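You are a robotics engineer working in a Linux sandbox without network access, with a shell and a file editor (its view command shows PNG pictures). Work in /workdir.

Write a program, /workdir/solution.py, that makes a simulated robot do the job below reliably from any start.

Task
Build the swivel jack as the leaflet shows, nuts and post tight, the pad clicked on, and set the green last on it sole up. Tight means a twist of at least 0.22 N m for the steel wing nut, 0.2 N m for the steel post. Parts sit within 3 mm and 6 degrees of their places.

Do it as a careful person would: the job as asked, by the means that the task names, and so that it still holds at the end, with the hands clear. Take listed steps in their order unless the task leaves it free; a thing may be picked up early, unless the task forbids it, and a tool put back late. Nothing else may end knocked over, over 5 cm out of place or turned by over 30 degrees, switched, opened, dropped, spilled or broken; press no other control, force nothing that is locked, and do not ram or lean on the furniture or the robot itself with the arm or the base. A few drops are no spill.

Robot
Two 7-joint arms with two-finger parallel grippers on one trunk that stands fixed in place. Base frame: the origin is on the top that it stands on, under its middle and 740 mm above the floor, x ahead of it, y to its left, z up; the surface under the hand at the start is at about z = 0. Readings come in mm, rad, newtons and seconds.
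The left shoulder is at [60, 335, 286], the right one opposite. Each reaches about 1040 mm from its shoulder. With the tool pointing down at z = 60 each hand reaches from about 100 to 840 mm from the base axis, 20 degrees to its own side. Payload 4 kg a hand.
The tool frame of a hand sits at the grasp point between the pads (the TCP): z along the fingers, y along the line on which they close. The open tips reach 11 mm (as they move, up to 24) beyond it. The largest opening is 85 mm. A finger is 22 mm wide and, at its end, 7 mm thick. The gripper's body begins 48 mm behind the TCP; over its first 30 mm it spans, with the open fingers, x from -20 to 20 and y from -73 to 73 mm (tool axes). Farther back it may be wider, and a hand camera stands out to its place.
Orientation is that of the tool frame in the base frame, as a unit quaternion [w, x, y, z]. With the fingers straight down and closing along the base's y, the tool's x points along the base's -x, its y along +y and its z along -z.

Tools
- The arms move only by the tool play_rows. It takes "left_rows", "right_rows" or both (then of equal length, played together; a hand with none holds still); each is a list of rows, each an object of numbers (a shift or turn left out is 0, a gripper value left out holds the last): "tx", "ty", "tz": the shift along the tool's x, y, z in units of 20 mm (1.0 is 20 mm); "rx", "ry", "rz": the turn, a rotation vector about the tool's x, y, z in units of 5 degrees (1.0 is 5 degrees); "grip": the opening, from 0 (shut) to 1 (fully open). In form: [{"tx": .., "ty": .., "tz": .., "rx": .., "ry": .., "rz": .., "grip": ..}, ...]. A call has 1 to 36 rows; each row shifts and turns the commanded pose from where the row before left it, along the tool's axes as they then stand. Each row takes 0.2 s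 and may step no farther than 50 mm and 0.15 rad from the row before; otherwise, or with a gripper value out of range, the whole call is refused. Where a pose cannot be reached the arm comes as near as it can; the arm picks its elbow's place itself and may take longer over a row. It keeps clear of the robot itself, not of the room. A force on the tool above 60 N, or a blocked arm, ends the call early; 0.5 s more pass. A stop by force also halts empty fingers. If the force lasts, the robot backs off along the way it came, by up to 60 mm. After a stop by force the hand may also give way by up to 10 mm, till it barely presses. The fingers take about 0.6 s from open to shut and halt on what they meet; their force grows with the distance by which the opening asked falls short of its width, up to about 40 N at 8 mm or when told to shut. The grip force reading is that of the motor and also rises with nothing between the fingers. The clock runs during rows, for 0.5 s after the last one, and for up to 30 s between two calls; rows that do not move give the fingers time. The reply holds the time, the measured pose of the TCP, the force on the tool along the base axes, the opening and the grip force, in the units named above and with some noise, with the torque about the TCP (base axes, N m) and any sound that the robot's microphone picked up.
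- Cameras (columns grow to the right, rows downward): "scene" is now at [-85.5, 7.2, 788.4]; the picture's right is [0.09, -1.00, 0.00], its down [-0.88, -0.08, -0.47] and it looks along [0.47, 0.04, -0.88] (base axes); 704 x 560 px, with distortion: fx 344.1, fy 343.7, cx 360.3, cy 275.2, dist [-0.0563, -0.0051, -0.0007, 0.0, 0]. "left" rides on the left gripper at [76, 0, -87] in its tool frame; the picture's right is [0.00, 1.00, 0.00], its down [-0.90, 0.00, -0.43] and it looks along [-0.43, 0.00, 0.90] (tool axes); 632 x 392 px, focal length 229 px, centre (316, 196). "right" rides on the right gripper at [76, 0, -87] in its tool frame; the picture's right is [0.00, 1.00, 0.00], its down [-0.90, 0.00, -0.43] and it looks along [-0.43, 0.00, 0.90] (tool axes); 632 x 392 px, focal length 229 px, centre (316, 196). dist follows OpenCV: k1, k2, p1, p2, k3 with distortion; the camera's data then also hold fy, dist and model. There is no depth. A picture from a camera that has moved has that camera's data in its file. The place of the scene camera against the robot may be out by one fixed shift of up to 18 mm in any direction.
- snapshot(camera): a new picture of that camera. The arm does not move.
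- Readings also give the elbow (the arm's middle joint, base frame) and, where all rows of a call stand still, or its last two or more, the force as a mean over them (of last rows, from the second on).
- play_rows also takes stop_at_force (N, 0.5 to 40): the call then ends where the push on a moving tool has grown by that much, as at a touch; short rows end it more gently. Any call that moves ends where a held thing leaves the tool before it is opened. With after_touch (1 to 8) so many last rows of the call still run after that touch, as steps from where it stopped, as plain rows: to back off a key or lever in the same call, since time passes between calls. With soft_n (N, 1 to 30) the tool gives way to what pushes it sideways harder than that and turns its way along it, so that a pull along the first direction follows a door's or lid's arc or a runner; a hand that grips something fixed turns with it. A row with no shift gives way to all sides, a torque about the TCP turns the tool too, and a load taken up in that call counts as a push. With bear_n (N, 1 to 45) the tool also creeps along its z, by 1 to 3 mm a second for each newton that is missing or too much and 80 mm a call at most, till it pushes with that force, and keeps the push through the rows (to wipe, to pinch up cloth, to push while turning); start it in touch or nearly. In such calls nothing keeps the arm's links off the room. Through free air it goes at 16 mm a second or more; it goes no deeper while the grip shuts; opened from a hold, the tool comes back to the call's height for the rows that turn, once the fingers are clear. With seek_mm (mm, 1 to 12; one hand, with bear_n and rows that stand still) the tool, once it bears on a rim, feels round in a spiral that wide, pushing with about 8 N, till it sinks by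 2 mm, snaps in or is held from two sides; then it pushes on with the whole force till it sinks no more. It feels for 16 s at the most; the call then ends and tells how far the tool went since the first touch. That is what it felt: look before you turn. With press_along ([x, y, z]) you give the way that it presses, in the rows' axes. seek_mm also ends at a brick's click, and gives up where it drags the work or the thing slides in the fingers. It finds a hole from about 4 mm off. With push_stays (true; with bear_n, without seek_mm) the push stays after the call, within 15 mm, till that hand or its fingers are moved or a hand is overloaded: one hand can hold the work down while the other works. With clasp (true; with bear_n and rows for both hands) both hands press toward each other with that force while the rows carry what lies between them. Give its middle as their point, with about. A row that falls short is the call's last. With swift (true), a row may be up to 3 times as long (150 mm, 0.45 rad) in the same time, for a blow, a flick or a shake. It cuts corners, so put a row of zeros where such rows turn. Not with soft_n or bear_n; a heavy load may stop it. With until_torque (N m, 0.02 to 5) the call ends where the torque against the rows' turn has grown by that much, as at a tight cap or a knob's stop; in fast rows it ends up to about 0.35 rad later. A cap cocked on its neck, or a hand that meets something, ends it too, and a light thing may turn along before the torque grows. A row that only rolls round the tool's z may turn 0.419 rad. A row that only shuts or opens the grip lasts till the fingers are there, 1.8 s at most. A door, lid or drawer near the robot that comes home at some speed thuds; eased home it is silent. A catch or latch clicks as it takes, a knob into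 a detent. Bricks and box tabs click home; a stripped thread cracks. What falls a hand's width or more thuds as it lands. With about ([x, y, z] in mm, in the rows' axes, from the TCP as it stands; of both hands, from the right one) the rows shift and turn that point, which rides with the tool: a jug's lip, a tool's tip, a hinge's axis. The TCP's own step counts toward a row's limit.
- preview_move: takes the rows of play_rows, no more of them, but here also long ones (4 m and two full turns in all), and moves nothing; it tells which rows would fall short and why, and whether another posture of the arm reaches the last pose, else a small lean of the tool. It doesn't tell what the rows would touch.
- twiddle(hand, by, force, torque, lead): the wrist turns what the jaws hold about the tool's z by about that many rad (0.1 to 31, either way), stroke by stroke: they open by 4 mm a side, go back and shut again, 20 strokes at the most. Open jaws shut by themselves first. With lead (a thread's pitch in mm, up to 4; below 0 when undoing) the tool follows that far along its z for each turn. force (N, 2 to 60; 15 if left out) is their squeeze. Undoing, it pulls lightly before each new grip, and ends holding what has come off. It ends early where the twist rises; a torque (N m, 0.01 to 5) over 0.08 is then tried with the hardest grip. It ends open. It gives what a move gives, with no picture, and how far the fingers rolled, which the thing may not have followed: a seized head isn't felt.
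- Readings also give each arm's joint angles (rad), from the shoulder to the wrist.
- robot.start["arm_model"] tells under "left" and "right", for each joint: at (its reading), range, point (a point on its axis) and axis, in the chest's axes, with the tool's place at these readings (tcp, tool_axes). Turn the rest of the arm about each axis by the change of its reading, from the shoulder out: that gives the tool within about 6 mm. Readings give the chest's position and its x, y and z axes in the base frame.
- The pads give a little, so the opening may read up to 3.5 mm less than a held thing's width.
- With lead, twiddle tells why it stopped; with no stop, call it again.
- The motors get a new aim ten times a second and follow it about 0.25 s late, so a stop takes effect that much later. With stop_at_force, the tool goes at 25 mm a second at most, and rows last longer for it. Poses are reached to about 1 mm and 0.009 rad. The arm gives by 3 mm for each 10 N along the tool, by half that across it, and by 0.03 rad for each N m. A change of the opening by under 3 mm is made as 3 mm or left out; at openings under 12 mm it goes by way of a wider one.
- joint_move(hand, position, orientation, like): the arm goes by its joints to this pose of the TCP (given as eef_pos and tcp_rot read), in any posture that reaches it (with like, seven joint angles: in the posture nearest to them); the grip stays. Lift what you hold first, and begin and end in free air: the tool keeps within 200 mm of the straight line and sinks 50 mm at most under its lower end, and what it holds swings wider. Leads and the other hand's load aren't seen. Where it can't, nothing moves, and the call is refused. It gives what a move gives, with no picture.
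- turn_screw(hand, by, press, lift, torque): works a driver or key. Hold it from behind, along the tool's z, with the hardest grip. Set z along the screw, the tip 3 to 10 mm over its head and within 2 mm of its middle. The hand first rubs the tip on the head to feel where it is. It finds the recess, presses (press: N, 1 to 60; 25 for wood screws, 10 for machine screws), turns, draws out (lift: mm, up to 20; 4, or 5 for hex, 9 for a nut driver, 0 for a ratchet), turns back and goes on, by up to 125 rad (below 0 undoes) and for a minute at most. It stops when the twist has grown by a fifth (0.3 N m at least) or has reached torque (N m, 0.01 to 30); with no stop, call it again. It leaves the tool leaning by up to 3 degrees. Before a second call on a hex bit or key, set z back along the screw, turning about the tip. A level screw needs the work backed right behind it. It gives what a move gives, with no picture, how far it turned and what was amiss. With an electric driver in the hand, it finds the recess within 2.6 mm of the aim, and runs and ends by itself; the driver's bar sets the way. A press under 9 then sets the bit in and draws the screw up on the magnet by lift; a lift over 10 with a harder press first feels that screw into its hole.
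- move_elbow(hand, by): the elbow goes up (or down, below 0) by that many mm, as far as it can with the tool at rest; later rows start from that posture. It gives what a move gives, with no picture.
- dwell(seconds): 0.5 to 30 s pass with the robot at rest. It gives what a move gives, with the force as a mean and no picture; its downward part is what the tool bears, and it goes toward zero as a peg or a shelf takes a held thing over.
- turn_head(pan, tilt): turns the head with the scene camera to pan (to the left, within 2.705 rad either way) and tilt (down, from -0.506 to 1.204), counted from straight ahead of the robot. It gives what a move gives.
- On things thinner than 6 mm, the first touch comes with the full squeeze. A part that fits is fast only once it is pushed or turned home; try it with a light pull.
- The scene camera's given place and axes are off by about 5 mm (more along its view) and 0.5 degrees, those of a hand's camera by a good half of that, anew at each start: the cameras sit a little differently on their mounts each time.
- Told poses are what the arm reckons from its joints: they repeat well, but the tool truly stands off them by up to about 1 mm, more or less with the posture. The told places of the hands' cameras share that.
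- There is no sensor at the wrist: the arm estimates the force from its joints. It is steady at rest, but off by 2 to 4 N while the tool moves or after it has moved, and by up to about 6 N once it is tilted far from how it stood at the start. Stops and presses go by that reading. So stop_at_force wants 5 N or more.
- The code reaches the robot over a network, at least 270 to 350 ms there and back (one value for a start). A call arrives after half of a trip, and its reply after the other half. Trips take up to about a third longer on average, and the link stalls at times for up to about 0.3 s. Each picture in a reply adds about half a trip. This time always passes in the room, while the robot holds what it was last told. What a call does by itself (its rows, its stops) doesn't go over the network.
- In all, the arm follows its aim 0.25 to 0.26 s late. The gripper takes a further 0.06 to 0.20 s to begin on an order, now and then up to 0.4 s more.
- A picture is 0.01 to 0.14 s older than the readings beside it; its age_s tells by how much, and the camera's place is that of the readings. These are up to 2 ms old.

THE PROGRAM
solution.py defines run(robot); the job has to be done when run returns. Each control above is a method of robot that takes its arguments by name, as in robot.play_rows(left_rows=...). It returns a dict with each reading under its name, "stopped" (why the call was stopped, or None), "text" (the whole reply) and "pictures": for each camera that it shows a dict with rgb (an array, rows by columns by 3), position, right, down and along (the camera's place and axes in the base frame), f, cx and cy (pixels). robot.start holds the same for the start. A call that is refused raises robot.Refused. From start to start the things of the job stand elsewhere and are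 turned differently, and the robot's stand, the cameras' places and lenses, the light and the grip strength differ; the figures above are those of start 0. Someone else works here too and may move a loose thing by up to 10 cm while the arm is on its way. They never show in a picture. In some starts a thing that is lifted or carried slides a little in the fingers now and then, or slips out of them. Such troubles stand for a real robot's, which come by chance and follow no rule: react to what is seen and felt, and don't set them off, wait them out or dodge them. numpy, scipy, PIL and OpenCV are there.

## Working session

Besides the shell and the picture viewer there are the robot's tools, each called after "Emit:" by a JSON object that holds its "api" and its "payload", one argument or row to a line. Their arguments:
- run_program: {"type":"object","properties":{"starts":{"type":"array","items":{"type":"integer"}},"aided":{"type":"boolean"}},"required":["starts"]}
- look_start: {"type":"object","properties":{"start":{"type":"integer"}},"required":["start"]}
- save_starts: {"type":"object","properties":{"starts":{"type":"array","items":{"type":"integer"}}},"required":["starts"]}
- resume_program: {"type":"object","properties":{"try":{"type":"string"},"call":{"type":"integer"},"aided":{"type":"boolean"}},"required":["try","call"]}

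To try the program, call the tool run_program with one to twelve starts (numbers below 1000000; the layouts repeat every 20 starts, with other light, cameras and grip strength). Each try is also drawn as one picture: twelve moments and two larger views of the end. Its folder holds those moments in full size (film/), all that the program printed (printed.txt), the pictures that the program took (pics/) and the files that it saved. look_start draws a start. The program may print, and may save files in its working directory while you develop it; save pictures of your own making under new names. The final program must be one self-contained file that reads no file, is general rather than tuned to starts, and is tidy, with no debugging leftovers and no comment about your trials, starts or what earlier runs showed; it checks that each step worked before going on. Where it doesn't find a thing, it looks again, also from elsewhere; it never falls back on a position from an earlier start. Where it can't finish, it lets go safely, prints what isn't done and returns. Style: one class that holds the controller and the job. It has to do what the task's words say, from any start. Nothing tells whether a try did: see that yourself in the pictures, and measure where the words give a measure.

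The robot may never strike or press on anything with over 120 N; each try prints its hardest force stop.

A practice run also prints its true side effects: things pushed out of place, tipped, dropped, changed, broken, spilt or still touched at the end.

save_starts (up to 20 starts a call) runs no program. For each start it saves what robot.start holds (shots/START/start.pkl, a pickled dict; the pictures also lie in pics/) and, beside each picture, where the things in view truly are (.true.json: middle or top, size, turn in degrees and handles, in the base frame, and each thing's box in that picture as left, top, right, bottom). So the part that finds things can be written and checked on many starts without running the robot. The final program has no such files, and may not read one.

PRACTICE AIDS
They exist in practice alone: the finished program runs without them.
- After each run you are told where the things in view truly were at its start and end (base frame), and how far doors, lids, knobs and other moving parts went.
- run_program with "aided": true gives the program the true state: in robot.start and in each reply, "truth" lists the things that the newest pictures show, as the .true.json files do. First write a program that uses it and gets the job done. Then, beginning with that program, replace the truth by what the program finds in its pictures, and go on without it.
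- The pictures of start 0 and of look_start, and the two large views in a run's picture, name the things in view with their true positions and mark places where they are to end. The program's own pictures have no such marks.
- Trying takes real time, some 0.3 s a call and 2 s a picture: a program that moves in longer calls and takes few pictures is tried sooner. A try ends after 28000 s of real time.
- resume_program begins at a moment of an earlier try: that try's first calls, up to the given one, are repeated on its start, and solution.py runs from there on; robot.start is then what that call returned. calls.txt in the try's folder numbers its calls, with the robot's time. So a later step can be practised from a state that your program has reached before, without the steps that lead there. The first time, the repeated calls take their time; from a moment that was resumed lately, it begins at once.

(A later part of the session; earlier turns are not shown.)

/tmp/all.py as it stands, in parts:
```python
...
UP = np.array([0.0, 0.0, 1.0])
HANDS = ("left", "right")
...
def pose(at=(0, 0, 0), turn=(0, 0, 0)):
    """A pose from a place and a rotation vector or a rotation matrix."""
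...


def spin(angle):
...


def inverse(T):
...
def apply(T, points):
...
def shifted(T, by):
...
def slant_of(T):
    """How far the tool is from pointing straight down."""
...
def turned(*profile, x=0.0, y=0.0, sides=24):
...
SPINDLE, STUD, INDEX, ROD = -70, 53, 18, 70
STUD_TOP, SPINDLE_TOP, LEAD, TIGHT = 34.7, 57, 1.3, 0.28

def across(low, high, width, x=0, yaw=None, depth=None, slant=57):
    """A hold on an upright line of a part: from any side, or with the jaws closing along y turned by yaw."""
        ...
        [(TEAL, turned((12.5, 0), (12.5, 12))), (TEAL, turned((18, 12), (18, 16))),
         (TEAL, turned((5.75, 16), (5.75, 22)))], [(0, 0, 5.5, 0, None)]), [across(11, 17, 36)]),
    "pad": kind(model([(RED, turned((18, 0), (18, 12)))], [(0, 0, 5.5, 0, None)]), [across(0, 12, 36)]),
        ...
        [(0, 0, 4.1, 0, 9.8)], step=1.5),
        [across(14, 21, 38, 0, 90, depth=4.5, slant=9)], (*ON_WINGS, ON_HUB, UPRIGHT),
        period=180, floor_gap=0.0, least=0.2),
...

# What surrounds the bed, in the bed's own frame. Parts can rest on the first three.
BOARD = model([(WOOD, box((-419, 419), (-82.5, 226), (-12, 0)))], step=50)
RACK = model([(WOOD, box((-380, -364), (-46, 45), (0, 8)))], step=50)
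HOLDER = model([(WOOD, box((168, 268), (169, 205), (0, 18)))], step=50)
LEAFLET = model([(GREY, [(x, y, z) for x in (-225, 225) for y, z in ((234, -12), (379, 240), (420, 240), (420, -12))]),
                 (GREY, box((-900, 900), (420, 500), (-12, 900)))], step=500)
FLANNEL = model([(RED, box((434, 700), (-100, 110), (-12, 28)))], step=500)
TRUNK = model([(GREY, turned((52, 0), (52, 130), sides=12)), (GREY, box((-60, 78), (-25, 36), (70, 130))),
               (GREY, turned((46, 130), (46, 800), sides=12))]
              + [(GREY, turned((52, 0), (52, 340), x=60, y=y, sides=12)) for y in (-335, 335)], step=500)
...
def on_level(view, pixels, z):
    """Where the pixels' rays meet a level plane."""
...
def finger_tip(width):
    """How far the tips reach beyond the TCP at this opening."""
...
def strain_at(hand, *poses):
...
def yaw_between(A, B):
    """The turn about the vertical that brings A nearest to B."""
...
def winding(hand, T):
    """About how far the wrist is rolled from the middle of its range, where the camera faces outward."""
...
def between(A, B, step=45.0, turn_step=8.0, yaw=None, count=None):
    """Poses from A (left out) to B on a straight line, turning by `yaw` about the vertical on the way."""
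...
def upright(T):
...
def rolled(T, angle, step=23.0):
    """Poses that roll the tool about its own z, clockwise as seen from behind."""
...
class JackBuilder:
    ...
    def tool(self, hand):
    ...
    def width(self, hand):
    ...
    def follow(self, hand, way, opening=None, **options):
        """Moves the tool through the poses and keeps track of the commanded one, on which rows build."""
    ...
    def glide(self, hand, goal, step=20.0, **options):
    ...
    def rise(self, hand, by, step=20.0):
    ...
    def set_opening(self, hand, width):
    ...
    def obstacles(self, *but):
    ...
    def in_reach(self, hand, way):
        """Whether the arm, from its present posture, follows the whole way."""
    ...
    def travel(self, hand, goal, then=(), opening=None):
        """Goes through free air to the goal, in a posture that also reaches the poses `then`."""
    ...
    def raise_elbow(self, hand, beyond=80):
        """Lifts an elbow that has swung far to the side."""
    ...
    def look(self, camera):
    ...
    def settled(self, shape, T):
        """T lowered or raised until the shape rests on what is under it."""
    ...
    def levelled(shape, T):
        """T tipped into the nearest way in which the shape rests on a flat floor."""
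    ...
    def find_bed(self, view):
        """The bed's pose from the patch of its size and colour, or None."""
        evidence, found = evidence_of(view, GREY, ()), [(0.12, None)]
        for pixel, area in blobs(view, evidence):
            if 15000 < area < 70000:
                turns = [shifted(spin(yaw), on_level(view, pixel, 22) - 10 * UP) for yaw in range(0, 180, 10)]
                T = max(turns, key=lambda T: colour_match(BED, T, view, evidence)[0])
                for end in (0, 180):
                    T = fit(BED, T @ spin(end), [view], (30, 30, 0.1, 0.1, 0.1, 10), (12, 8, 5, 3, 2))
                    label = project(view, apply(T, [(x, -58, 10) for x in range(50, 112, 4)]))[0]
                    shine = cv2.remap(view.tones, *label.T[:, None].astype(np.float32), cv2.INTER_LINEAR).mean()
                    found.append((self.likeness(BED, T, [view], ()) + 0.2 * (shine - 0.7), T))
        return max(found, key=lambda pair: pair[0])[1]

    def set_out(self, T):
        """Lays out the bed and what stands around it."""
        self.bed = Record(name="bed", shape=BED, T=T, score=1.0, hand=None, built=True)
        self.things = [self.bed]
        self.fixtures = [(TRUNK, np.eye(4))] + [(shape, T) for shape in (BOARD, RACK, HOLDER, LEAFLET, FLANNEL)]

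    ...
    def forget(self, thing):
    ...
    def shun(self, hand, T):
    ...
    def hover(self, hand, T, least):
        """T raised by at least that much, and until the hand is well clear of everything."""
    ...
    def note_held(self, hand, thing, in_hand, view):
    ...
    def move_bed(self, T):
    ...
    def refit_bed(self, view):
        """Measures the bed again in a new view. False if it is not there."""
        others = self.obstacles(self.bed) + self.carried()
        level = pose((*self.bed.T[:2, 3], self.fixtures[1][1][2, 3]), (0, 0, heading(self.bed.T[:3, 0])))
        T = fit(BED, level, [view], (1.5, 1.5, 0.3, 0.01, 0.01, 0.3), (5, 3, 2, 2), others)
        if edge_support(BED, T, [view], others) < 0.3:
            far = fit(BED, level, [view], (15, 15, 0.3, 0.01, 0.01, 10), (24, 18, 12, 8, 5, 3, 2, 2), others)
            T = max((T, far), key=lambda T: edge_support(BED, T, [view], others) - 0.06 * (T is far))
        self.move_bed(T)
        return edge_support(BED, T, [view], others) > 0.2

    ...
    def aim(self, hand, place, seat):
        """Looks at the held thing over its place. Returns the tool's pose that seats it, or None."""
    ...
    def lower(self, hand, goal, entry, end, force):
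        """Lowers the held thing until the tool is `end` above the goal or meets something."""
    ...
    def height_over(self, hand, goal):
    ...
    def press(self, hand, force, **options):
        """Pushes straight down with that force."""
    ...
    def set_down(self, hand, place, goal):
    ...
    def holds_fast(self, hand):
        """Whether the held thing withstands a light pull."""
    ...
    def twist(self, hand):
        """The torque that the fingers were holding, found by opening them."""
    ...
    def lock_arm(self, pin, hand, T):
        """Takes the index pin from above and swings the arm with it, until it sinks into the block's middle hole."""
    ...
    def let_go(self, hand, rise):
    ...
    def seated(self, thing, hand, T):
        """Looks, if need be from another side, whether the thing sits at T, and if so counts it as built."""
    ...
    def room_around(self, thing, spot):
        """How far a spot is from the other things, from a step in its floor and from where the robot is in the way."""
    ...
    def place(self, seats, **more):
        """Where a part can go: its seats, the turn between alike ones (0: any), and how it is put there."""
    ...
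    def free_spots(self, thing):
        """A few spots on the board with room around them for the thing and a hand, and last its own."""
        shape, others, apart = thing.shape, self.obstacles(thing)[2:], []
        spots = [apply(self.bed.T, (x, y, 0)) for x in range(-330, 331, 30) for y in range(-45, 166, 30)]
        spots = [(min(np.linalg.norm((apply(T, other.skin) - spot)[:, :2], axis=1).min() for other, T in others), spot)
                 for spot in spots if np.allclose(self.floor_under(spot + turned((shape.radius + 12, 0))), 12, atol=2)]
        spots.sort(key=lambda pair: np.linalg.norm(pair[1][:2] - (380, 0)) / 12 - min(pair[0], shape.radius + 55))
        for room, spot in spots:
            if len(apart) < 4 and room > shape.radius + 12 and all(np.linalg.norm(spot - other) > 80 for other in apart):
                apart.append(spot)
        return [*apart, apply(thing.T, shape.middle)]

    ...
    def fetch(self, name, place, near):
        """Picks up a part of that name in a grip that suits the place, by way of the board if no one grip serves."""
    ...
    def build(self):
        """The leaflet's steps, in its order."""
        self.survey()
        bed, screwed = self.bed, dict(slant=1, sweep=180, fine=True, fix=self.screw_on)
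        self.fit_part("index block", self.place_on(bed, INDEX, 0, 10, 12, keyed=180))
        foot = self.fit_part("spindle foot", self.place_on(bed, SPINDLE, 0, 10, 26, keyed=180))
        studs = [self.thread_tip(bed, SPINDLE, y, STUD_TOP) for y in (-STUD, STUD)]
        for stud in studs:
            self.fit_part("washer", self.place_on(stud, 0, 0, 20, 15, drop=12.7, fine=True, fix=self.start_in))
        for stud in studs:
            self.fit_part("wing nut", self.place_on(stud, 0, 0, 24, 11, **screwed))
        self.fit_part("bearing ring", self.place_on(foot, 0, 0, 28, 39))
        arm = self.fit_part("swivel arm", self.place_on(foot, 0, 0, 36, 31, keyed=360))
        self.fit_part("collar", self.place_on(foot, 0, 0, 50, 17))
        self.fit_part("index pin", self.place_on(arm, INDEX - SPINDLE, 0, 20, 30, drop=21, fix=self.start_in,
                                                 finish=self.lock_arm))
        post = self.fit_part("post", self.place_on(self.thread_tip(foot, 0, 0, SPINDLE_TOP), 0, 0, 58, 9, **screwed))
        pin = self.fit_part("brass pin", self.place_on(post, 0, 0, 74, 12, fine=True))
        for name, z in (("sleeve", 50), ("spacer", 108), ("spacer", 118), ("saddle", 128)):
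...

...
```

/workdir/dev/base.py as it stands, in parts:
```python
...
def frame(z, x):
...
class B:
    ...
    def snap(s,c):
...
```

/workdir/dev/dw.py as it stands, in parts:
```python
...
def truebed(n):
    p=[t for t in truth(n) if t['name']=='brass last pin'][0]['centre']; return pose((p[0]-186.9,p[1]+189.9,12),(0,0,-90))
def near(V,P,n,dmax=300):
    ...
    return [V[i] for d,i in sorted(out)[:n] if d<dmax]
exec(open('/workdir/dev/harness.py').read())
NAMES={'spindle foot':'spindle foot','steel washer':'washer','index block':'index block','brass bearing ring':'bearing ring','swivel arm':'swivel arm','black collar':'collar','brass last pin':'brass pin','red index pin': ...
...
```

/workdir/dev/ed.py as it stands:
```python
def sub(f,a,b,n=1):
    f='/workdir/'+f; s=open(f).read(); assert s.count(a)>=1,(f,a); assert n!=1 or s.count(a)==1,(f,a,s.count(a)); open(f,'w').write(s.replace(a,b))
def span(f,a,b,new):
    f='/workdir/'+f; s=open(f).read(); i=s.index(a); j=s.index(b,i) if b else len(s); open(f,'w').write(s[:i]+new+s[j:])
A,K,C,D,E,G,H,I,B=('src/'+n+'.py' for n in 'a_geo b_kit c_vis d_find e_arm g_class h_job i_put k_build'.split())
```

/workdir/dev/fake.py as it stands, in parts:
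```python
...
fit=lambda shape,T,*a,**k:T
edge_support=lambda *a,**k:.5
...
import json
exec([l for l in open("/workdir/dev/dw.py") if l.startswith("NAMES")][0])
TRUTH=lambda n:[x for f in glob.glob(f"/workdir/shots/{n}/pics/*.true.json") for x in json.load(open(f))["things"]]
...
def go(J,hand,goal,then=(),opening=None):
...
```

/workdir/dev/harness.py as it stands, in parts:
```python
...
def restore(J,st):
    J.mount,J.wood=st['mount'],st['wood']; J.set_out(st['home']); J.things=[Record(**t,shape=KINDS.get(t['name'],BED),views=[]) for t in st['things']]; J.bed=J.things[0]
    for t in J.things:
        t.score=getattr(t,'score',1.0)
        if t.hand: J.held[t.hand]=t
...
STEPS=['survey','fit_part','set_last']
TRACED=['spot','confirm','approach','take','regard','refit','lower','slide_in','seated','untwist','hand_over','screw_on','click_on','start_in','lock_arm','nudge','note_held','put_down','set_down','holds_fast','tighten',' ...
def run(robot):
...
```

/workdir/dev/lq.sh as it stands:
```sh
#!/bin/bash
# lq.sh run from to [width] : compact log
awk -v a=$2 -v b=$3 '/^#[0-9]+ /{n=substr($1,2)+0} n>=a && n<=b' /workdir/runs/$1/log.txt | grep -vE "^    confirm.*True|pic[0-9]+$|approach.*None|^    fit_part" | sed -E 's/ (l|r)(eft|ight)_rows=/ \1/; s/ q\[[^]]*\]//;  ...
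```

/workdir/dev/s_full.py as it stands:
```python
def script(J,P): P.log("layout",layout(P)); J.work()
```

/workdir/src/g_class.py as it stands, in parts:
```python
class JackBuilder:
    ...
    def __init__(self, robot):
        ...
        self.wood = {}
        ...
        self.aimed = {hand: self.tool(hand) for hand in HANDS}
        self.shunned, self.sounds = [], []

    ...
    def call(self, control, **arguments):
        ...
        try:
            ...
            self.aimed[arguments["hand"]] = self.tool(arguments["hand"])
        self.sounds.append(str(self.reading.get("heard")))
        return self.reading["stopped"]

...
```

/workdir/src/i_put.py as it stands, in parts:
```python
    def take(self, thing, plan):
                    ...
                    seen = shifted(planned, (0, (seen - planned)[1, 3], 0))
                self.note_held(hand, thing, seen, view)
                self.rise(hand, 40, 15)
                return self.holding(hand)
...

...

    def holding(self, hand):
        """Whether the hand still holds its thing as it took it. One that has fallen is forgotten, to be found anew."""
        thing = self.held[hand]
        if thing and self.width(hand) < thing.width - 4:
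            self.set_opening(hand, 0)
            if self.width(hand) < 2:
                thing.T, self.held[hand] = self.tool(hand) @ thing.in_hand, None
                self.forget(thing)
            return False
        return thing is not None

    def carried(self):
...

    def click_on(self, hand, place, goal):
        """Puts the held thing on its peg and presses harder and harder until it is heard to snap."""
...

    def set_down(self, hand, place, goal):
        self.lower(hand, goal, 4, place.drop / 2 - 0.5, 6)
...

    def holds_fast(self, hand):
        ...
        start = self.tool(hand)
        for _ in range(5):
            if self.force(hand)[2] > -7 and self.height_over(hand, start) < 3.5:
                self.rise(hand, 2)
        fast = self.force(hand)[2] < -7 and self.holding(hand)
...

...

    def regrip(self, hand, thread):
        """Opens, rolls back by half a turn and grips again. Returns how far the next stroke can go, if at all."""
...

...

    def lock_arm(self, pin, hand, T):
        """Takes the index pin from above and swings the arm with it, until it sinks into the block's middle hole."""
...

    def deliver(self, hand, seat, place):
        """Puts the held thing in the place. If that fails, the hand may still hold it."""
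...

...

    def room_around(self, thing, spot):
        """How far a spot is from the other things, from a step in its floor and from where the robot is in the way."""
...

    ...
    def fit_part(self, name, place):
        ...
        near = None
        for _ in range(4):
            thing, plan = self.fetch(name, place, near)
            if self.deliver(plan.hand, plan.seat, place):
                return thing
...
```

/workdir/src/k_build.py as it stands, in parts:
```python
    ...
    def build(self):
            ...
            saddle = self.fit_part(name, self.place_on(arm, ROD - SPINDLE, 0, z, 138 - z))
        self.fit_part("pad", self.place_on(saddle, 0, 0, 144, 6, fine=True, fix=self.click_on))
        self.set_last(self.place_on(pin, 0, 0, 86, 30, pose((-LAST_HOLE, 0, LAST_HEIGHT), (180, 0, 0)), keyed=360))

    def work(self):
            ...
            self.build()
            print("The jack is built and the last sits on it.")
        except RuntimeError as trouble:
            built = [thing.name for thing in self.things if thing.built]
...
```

```bash
cd /workdir; cp -r src src_015; cat > /tmp/e1.py <<'E'
exec(open('/workdir/dev/ed.py').read())
sub(K,'STUD_TOP, SPINDLE_TOP, LEAD, TIGHT = 34.7, 57, 1.3, 0.28','BOARD_TOP, BED_LEVEL, STUD_TOP, SPINDLE_TOP = 12, 14, 33.2, 57\nLEAD, TIGHT = 1.3, 0.28')
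sub(K,'depth=4.5, slant=9','depth=12, slant=9')
sub(K,'[across(11, 17, 36)]','[across(11, 17, 36, depth=12)]')
sub(K,"# What surrounds the bed, in the bed's own frame. Parts","# What surrounds the bed, from the board's top under its middle. Parts")
sub(G,'on_level(view, pixel, 22) - 10 * UP','on_level(view, pixel, BED_LEVEL + 10) - 10 * UP')
sub(G,'''        self.fixtures = [(TRUNK, np.eye(4))] + [(shape, T) for shape in (BOARD, RACK, HOLDER, LEAFLET, FLANNEL)]''',
'''        board = shifted(T, (BOARD_TOP - BED_LEVEL) * UP)
        self.fixtures = [(TRUNK, np.eye(4))] + [(shape, board) for shape in (BOARD, RACK, HOLDER, LEAFLET, FLANNEL)]''')
sub(I,'self.fixtures[1][1][2, 3]), (0, 0','BED_LEVEL), (0, 0')
sub(I,'turned((shape.radius + 12, 0))), 12, atol=2)','turned((shape.radius + 12, 0))), BOARD_TOP, atol=2)')
sub(B,'0, 0, 20, 15, drop=12.7','0, 0, 20, 13, drop=10.7')
sub(B,'0, 0, 24, 11, **screwed','0, 0, 24, 9, **screwed')
sub(B,'0, 0, 58, 9, **screwed','0, 0, 58, 8, **screwed')
sub(B,'dict(slant=1, sweep=180,','dict(slant=1, sweep=180, drop=7.5,')
sub(B,'0, 0, 74, 12, fine','0, 0, 72, 14, fine')
sub(B,'drop=21','drop=20')
sub(B,'SPINDLE, 0, 10, 26,','SPINDLE, 0, 10, 24,')
sub('dev/harness.py',"J.set_out(st['home']);","J.set_out(shifted(st['home'],2*UP));")
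sub('dev/harness.py',"""    for t in J.things:
        t.score=""","""    if J.bed.T[2,3]<13:
        J.move_bed(shifted(J.bed.T,2*UP)); J.mount={k:m@pose((0,0,-2*(k in HANDS))) for k,m in J.mount.items()}
    for t in J.things:
        t.score=""")
sub('dev/dw.py',"p[1]+189.9,12)","p[1]+189.9,14)")
E
python3 /tmp/e1.py; dev/lq.sh 015_start1 165 217 130 | grep -v "^ *pinpoint"
```

```text
#165 t272 r10 p[198.2,283.7,79.8] F[0.2,-0.9,1.0] Mz0.02 w45.6 
#167 t274 r1 p[197.9,284.0,80.2] F[0.3,-0.6,1.2] Mz0.05 w37.8 
#168 t278 r8 ut=0.7 p[197.7,283.4,79.4] F[1.4,-4.4,0.0] Mz0.03 w37.8 
#169 t282 r10 p[198.1,283.5,79.6] F[0.4,-0.6,-0.7] Mz0.18 w45.6 
#171 t284 r1 p[198.0,284.1,79.7] F[0.6,-0.8,-0.6] Mz0.13 w37.8 
#172 t287 r8 ut=0.7 p[197.6,282.7,79.1] F[1.6,-5.9,0.3] Mz0.12 w37.8 
#173 t291 r10 p[197.8,284.1,79.4] F[0.6,-0.5,0.0] Mz0.01 w45.6 
#175 t293 r1 p[198.2,284.0,79.7] F[0.1,-1.1,0.0] Mz0.04 w37.8 
#176 t296 r8 ut=0.7 p[197.6,282.7,78.6] F[1.8,-5.8,0.2] Mz0.09 w37.8 
#177 t301 r10 p[198.1,283.6,78.5] F[-0.6,-0.3,0.2] Mz0.21 w45.6 
#179 t303 r1 p[197.7,283.1,78.8] F[-0.7,-0.6,0.2] Mz0.13 w37.8 
#180 t306 r8 ut=0.7 p[197.8,283.9,78.0] F[1.1,-1.6,0.4] Mz0.06 w37.8 
#181 t310 r10 p[197.8,283.8,78.0] F[0.4,-0.9,0.1] Mz0.09 w45.6 
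#183 t312 r1 p[197.7,283.4,78.3] F[-0.2,-1.6,0.1] Mz0.14 w37.8 
#184 t315 r8 ut=0.7 p[198.0,283.5,77.4] F[0.4,-2.2,1.5] Mz0.15 w37.8 
#185 t318 r10 p[198.8,283.2,76.9] F[-0.3,-0.4,-0.3] Mz0.16 w45.6 
#187 t321 r1 p[197.7,282.8,77.2] F[0.2,-0.1,0.3] Mz0.15 w37.8 
#188 t324 r8 ut=0.7 p[197.8,284.0,76.3] F[2.9,1.2,-0.2] Mz0.11 w37.8 
#189 t328 r10 p[197.3,283.8,76.8] F[1.3,-0.4,0.1] Mz0.2 w45.6 
#191 t330 r1 p[197.7,283.4,76.9] F[3.2,1.1,0.4] Mz0.14 w37.8 
#192 t333 r8 ut=0.7 p[197.6,283.4,76.1] F[2.1,-0.7,0.0] Mz0.08 w37.8 
#193 t337 r10 p[197.5,283.6,76.4] F[0.6,-0.7,-0.4] Mz0.12 w45.6 
#195 t339 r1 p[197.7,283.5,76.6] F[1.2,-0.8,0.2] Mz0.1 w37.8 
#196 t342 r8 ut=0.7 p[197.8,283.6,75.8] F[0.8,-2.2,0.3] Mz0.13 w37.8 
#197 t347 r10 p[197.1,282.7,75.1] F[1.4,-1.9,0.8] Mz0.05 w45.6 
#199 t349 r1 p[197.5,282.6,75.5] F[3.4,-0.7,0.9] Mz0.12 w37.8 
#200 t352 r8 ut=0.7 p[197.9,284.0,74.7] F[3.5,1.5,0.8] Mz0.15 w37.8 
#201 t356 r10 p[198.1,283.2,74.9] F[1.1,-0.6,0.7] Mz0.11 w45.6 
#203 t358 r1 p[197.6,282.9,74.4] F[0.5,-0.5,0.9] Mz0.08 w37.8 
#204 t361 r8 ut=0.7 p[197.7,283.8,73.4] F[3.1,-0.3,1.1] Mz0.22 w37.8 
#205 t365 r10 p[197.6,283.4,73.1] F[0.1,-1.2,-0.1] Mz0.18 w45.6 
#207 t367 r1 p[197.6,283.4,73.3] F[2.8,0.6,0.4] Mz0.17 w37.8 
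#208 t370 r8 ut=0.7 p[197.6,283.1,72.7] F[4.5,-0.5,1.4] Mz0.26 w37.8 
#209 t375 r10 p[197.0,283.3,73.2] F[-0.3,-0.6,1.1] Mz0.05 w45.6 
#211 t377 r1 p[197.5,283.1,73.7] F[0.9,0.6,1.2] Mz0.25 w37.8 
#212 t380 r36 ut=0.4 p[197.0,282.6,73.4] F[1.9,-2.2,2.3] Mz-0.31 w37.8 r7 TORQUE
#213 t381 r2 p[196.8,282.5,73.3] F[0.3,-0.1,1.1] Mz0.49 w37.8 
#214 t382 r1 p[196.7,282.5,73.3] F[-0.2,0.1,0.9] Mz0.09 w46.4 
 twist right -> 0.40 
 tighten right . -> True 
 screw_on right . [198.1 284.7 71.8 143. 109.3 0. ] -> True 
#215 t383 r1 p[196.8,282.5,73.3] F[-0.2,0.2,1.0] Mz0.09 w46.4 
#216 t385 r3 p[197.2,282.6,130.0] F[0.1,-0.8,0.6] Mz0.01 w46.4 
 refit_bed [-0.3 0.4 -0.2] yaw-0.11 sup0.53 True
 refit wing nut [0.1 -0.3 0. ] sup0.27
 seated <wing nut [197.8 284.1 35.6 -48.5] s0.44> right [197.9 283.8 35.7 -48.4] -> True 
===== fit_part wing nut done at call 217 t 384.8
```

```bash
cd /workdir; diff -r src_015 src | head -70; dev/lq.sh 015_start1 155 165 130; for r in 015_start1 015_start6 014_start0 014_start5; do awk '/holds_fast.*True/{n=0;on=1} on&&/until_torque/{n++} /tighten/{if(on)print FILENAME,n;on=0}' runs/$r/log.txt; done
```

```text
diff -r src_015/b_kit.py src/b_kit.py
6c6,7
< STUD_TOP, SPINDLE_TOP, LEAD, TIGHT = 34.7, 57, 1.3, 0.28
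---
> BOARD_TOP, BED_LEVEL, STUD_TOP, SPINDLE_TOP = 12, 14, 33.2, 57
> LEAD, TIGHT = 1.3, 0.28
81c82
<          (TEAL, turned((5.75, 16), (5.75, 22)))], [(0, 0, 5.5, 0, None)]), [across(11, 17, 36)]),
---
>          (TEAL, turned((5.75, 16), (5.75, 22)))], [(0, 0, 5.5, 0, None)]), [across(11, 17, 36, depth=12)]),
103c104
<         [across(14, 21, 38, 0, 90, depth=4.5, slant=9)], (*ON_WINGS, ON_HUB, UPRIGHT),
---
>         [across(14, 21, 38, 0, 90, depth=12, slant=9)], (*ON_WINGS, ON_HUB, UPRIGHT),
109c110
< # What surrounds the bed, in the bed's own frame. Parts can rest on the first three.
---
> # What surrounds the bed, from the board's top under its middle. Parts can rest on the first three.
diff -r src_015/g_class.py src/g_class.py
330c330
<                 turns = [shifted(spin(yaw), on_level(view, pixel, 22) - 10 * UP) for yaw in range(0, 180, 10)]
---
>                 turns = [shifted(spin(yaw), on_level(view, pixel, BED_LEVEL + 10) - 10 * UP) for yaw in range(0, 180, 10)]
343c343,344
<         self.fixtures = [(TRUNK, np.eye(4))] + [(shape, T) for shape in (BOARD, RACK, HOLDER, LEAFLET, FLANNEL)]
---
>         board = shifted(T, (BOARD_TOP - BED_LEVEL) * UP)
>         self.fixtures = [(TRUNK, np.eye(4))] + [(shape, board) for shape in (BOARD, RACK, HOLDER, LEAFLET, FLANNEL)]
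diff -r src_015/i_put.py src/i_put.py
67c67
<         level = pose((*self.bed.T[:2, 3], self.fixtures[1][1][2, 3]), (0, 0, heading(self.bed.T[:3, 0])))
---
>         level = pose((*self.bed.T[:2, 3], BED_LEVEL), (0, 0, heading(self.bed.T[:3, 0])))
417c417
<                  for spot in spots if np.allclose(self.floor_under(spot + turned((shape.radius + 12, 0))), 12, atol=2)]
---
>                  for spot in spots if np.allclose(self.floor_under(spot + turned((shape.radius + 12, 0))), BOARD_TOP, atol=2)]
diff -r src_015/k_build.py src/k_build.py
54c54
<         bed, screwed = self.bed, dict(slant=1, sweep=180, fine=True, fix=self.screw_on)
---
>         bed, screwed = self.bed, dict(slant=1, sweep=180, drop=7.5, fine=True, fix=self.screw_on)
56c56
<         foot = self.fit_part("spindle foot", self.place_on(bed, SPINDLE, 0, 10, 26, keyed=180))
---
>         foot = self.fit_part("spindle foot", self.place_on(bed, SPINDLE, 0, 10, 24, keyed=180))
59c59
<             self.fit_part("washer", self.place_on(stud, 0, 0, 20, 15, drop=12.7, fine=True, fix=self.start_in))
---
>             self.fit_part("washer", self.place_on(stud, 0, 0, 20, 13, drop=10.7, fine=True, fix=self.start_in))
61c61
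<             self.fit_part("wing nut", self.place_on(stud, 0, 0, 24, 11, **screwed))
---
>             self.fit_part("wing nut", self.place_on(stud, 0, 0, 24, 9, **screwed))
65c65
<         self.fit_part("index pin", self.place_on(arm, INDEX - SPINDLE, 0, 20, 30, drop=21, fix=self.start_in,
---
>         self.fit_part("index pin", self.place_on(arm, INDEX - SPINDLE, 0, 20, 30, drop=20, fix=self.start_in,
67,68c67,68
<         post = self.fit_part("post", self.place_on(self.thread_tip(foot, 0, 0, SPINDLE_TOP), 0, 0, 58, 9, **screwed))
<         pin = self.fit_part("brass pin", self.place_on(post, 0, 0, 74, 12, fine=True))
---
>         post = self.fit_part("post", self.place_on(self.thread_tip(foot, 0, 0, SPINDLE_TOP), 0, 0, 58, 8, **screwed))
>         pin = self.fit_part("brass pin", self.place_on(post, 0, 0, 72, 14, fine=True))
#156 t253 r12 p[198.1,284.5,119.0] F[0.4,-0.8,-0.2] Mz0.14 w37.8 
 pinpoint moved [0.1 0.6 -0. ] share(tool) [0.2 ] sup0.37
#157 t254 r3 p[197.8,284.2,85.5] F[0.5,-0.5,0.7] Mz0.15 w37.8 
#158 t257 r8 sf=7 p[198.0,284.4,81.7] F[0.6,-0.7,1.7] Mz0.15 w37.8 r8 FORCE
 lower h=9.9 of 11 off(tool) [-0.3 -0.1]
#159 t262 r18 bear_n=5 p[197.5,282.3,80.9] F[-1.0,-2.2,5.9] Mz0.16 w37.8 
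#160 t263 r1 p[197.5,282.3,80.9] F[-0.3,-0.1,1.5] Mz0.15 w37.8 
#161 t264 r1 p[197.5,282.3,80.9] F[-2.1,-0.7,-0.4] Mz0.13 w37.8 
#162 t265 r1 p[197.5,282.3,81.0] F[-0.7,1.7,-5.9] Mz0.15 w37.8 
#163 t266 r1 p[197.5,282.3,81.0] F[-2.2,1.3,-11.3] Mz0.14 w37.8 
#164 t267 r1 p[197.5,282.3,81.0] F[-1.9,-0.1,-6.2] Mz0.14 w37.8 
 holds_fast right -> True 
#165 t272 r10 p[198.2,283.7,79.8] F[0.2,-0.9,1.0] Mz0.02 w45.6 
runs/015_start1/log.txt 12
runs/015_start1/log.txt 12
runs/015_start1/log.txt 10
runs/015_start6/log.txt 12
runs/015_start6/log.txt 12
runs/015_start6/log.txt 9
runs/014_start0/log.txt 11
runs/014_start0/log.txt 11
runs/014_start0/log.txt 7
runs/014_start5/log.txt 14
runs/014_start5/log.txt 8
```

```bash
cd /workdir; grep -ho "heard: .*" runs/01[2345]_*/log.txt | sort | uniq -c; cat > /tmp/e2.py <<'E'
exec(open('/workdir/dev/ed.py').read())
span(I,'    def click_on(self','    def set_down(self','')
span(I,'    def regrip(self','    def lock_arm(self','''    def stroke(self, hand):
        """How far the tool can roll on from here, if it is then to roll back by half a turn; 0 if not at all."""
        start = self.aimed[hand]
        return next((angle for angle in (180, 165, 195, 150, 210, 120, 90, 60) if self.in_reach(
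            hand, [start, *rolled(start, angle, 45), *rolled(start @ spin(angle), -180, 45)])), 0)

    def regrip(self, hand, thread):
        """Opens, rolls back by half a turn and grips again. Returns how far the next stroke can go, if at all."""
        start = pose(thread.at, upright(self.aimed[hand])[:3, :3])
        if self.follow(hand, [self.aimed[hand], start, *rolled(start, -180)], self.held[hand].width + 8):
            return 0
        self.raise_elbow(hand, 130)
        if np.linalg.norm(self.tool(hand)[:3, 3] - thread.at) > 1.8:
            self.aimed[hand] = self.tool(hand)
            self.glide(hand, pose(thread.at, self.aimed[hand][:3, :3]))
        self.set_opening(hand, 0)
        return self.stroke(hand)

    def wind(self, hand, thread, angle, step, **options):
        """Turns the gripped thing clockwise along its thread. Returns the part of the angle that is left."""
        first = self.tool(hand)
        self.follow(hand, rolled(self.aimed[hand], angle, step), **options)
        done = (90 - yaw_between(first, self.tool(hand))) % 360 - 90
        thread.depth -= LEAD * done / 360
        if done > 140:
            thread.at[:2] += 0.4 * ((first + self.tool(hand))[:2, 3] / 2 - thread.at[:2])
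        return angle - done

    def screw_on(self, hand, place, goal):
        """Starts the held thing on its thread, unless it is on it already, and tightens it."""
        thing, angle = self.held[hand], place.sweep
        thread = Record(at=(goal @ thing.in_hand)[:3, 3] + (thing.grip[2, 3] + place.drop) * UP, depth=0)
        if self.height_over(hand, goal) > place.entry + 10:
            self.lower(hand, goal, place.entry, 0, 7)
        else:
            angle = self.stroke(hand)
            if self.holds_fast(hand):
                return self.tighten(hand, thread, angle)
        for _ in range(3):
            if not (angle and self.holding(hand) and self.height_over(hand, goal) < place.entry + 4):
                break
            turning = rolled(self.aimed[hand] @ thing.in_hand, -angle, 10)
            self.follow(hand, [T @ inverse(thing.in_hand) for T in turning], bear_n=5)
            thread.depth = self.height_over(hand, goal)
            if self.gripping(hand) and self.holds_fast(hand):
                return self.tighten(hand, thread, 0)
            angle = self.gripping(hand) and self.regrip(hand, thread)
        if self.held[hand] and not self.gripping(hand):
            self.let_go(hand, 50)
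        return False

    def tighten(self, hand, thread, left):
        """Runs the thing down its thread in half turns, slowly at the end, until it withstands the twist."""
        for _ in range(24):
            left = left if left > 10 else self.regrip(hand, thread)
            if not left or not self.gripping(hand):
                break
            close = thread.depth < 3
            left = self.wind(hand, thread, left, 5 if close else 23, until_torque=0.4 if close else 0.7)
            if self.gripping(hand) and (left > 10 or close and self.reading["stopped"]):
                left -= 4 - self.wind(hand, thread, 4, 2)
                if self.twist(hand) > TIGHT:
                    return True
                self.set_opening(hand, 0)
            if not self.gripping(hand):
                break
        self.let_go(hand, 50)
        return False

    def click_on(self, pad, hand, T):
        """Presses the pad onto its peg with the shut fingertips, harder and harder until it is heard to snap."""
        top = pose(apply(T, (0, 0, 12 + finger_tip(0))), upright(self.aimed[hand])[:3, :3])
        if not self.snapped:
            self.set_opening(hand, 0)
            self.lower(hand, top, 6, -3, 7)
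            for force in (15, 28, 45):
                if not self.snapped:
                    self.press(hand, force)
            if not self.snapped:
                self.rise(hand, -2.5, 1)
            self.follow(hand, between(self.aimed[hand], shifted(top, 50 * UP), 15))
            self.set_opening(hand, 50)
        return self.seated(pad, hand, T)

''')
sub(I,'''    def holding(self, hand):
        """Whether the hand still holds its thing as it took it. One that has fallen is forgotten, to be found anew."""
        thing = self.held[hand]
        if thing and self.width(hand) < thing.width - 4:
            self.set_opening(hand, 0)
            if self.width(hand) < 2:
                thing.T, self.held[hand] = self.tool(hand) @ thing.in_hand, None
                self.forget(thing)
            return False
        return thing is not None
''','''    def gripping(self, hand):
        return self.held[hand] is not None and abs(self.width(hand) - self.held[hand].width) < 4

    def holding(self, hand):
        """Whether the hand still holds its thing as it took it. One that has fallen is forgotten, to be found anew."""
        thing = self.held[hand]
        if thing and not self.gripping(hand):
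            self.set_opening(hand, 0)
            if self.width(hand) < 2:
                thing.T, thing.hand, self.held[hand] = self.tool(hand) @ thing.in_hand, None, None
                self.forget(thing)
        return self.gripping(hand)
''')
sub(I,'''                self.note_held(hand, thing, seen, view)
''','''                thing.grip = plan.grip
                self.note_held(hand, thing, seen, view)
''')
sub(G,'self.shunned, self.sounds = [], []','self.shunned, self.snapped = [], False')
sub(G,'self.sounds.append(str(self.reading.get("heard")))','self.snapped |= "snap" in str(self.reading.get("heard"))')
span(I,'    def deliver(self','    def room_around(self','''    def complete(self, hand, place, goal):
        """Fixes the held thing in its place, lets go and checks it. If that fails, the hand may still hold it."""
        thing = self.held[hand]
        seat = goal @ thing.in_hand
        if not place.fix(hand, place, goal):
            self.rise(hand, place.entry + 15, 5)
            return False
        turn = spin(yaw_between(goal, self.tool(hand)))
        self.let_go(hand, place.entry - place.drop + 45)
        return not place.on or place.finish(thing, hand, pose(seat[:3, 3], (turn @ seat)[:3, :3]))

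    def deliver(self, hand, seat, place):
        """Takes the held thing to the place and puts it there, from another side if the first does not serve."""
        thing = self.held[hand]
        for _ in range(3):
            goal = self.aim(hand, place, seat)
            if goal is not None:
                seat = goal @ thing.in_hand
                if slant_of(goal) > place.slant + 5:
                    break
                if self.complete(hand, place, goal):
                    return True
                if place.fine:
                    break
            if not self.holding(hand):
                break
            grip = inverse(thing.in_hand)
            self.shun(hand, seat @ grip)
            seat = (self.landing(hand, thing, place, grip, thing.width, self.tool(hand)) or (0, seat))[1]
        return False

    def perch(self, hand, thing, place):
        """Looks for the thing anywhere on the shaft or thread of its place. Returns its pose, or None."""
        shape, landing = thing.shape, self.landing(hand, thing, place, thing.grip, thing.width, self.tool(hand))
        if not landing or not self.travel(hand, self.hover(hand, landing[1] @ thing.grip, place.entry + 40),
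                                          opening=thing.width + 18):
            return None
        view = self.look(hand)
        self.refit_bed(view)
        place.on.T = self.bed.T @ getattr(place.on, "on_bed", np.eye(4))
        others, yaws = self.obstacles(), range(0, place.keyed or shape.period or 1, 360 if place.keyed else 10)
        poses = [shifted(place.seats()[0] @ spin(yaw), z * UP) for yaw in yaws for z in range(0, place.entry + 3, 2)]
        poses = sorted(poses, key=lambda T: -edge_support(shape, T, [view], others))[:4]
        poses = [fit(shape, T, [view], (0.5, 0.5, 1.5, 3, 3, 5), (3, 2, 2), others) for T in poses]
        T = max(poses, key=lambda T: edge_support(shape, T, [view], others))
        return T if edge_support(shape, T, [view], others) > 0.24 else None

    def rescue(self, hand, thing, place):
        """Goes on with a thing that has left the fingers over its place and has stayed on its shaft or thread."""
        for _ in range(3):
            if self.held[hand] or np.linalg.norm((thing.T - place.seats()[0])[:2, 3]) > 25:
                break
            self.forget(thing)
            T = self.perch(hand, thing, place)
            if T is None:
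                break
            self.things.append(thing)
            seat = place.seats()[0]
            thing.T, height = T, T[2, 3] - seat[2, 3]
            seats = [seat @ spin(yaw_between(seat, T) + yaw) for yaw in range(0, 360, thing.shape.period or 15)]
            if height < 3 and not place.sweep:
                if place.finish(thing, hand, seats[0]):
                    return True
                continue
            goal = min((seat @ thing.grip for seat in seats), key=lambda goal: abs(
                winding(hand, goal) - place.sweep / 2) + 30 * strain_at(hand, goal))
            at = shifted(goal, max(height, place.drop) * UP)
            if self.go(hand, shifted(at, 40 * UP), [at]) and not self.glide(hand, at, 5, stop_at_force=9):
                self.set_opening(hand, 0)
                if abs(self.width(hand) - thing.width) < 4:
                    self.note_held(hand, thing, inverse(thing.grip), self.look(hand))
                    if self.complete(hand, place, goal):
                        return True
                    continue
            self.set_opening(hand, thing.width + 18)
            self.rise(hand, 50)
        return False

    def put_down(self, hand):
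        """Sets what the hand holds, if anything, on a free spot of the board, about as it hangs in the hand."""
        askew, thing = not self.holding(hand), self.held[hand]
        if thing is None:
            return
        T = self.levelled(thing.shape, self.tool(hand) @ thing.in_hand)
        if askew:  # it may hang a good deal lower than it was gripped
            self.rise(hand, 30)
            thing.in_hand = inverse(self.tool(hand)) @ T
        for spot in self.free_spots(thing):
            goal = self.settled(thing.shape, shifted(T, spot - apply(T, thing.shape.middle))) @ inverse(thing.in_hand)
            if self.travel(hand, self.hover(hand, goal, 25), [goal]):
                break
        lowest = apply(self.tool(hand) @ thing.in_hand, thing.shape.corners)[:, 2].min()
        self.glide(hand, shifted(self.aimed[hand], -(lowest + 30 * askew) * UP), 4, stop_at_force=7)
        self.let_go(hand, 60)

''')
sub(I,'''        for _ in range(4):
            thing, plan = self.fetch(name, place, near)
            if self.deliver(plan.hand, plan.seat, place):''','''        for _ in range(5):
            thing, plan = self.fetch(name, place, near)
            if self.deliver(plan.hand, plan.seat, place) or self.rescue(plan.hand, thing, place):''')
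sub(B,'fine=True, fix=self.click_on','fine=True, finish=self.click_on')
sub(B,'''            print("The jack is built and the last sits on it.")
''','''            print("The jack is built and the last sits on it." + " The pad was pressed but not heard to snap." * (not self.snapped))
''')
sub('dev/harness.py',"'find_bed_again']","'find_bed_again','perch','rescue']")
E
python3 /tmp/e2.py; python3 dev/mk.py dev/s_full.py; timeout 550 python3 dev/fake.py /workdir/states/state_N.pkl 0 1 6
```

```text
      1 heard: snap
end 854 cpu 8.056612772
end 786 cpu 31.517681323
end 854 cpu 42.82181979
layout 0
missing []
Stopped because the wing nut could not be put in its place. Not fitted: last, swivel arm, saddle, pad, index pin, bearing ring, spacer, brass pin, collar, sleeve, post, wing nut.
layout 1
missing ['brass pin']
adding wing nut
adding wing nut
adding wing nut
Stopped because the wing nut could not be put in its place. Not fitted: last, swivel arm, saddle, pad, index pin, bearing ring, spacer, brass pin, collar, sleeve, post, wing nut.
layout 6
missing []
Stopped because the wing nut could not be put in its place. Not fitted: last, swivel arm, saddle, pad, index pin, bearing ring, spacer, brass pin, collar, sleeve, post, wing nut.
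```

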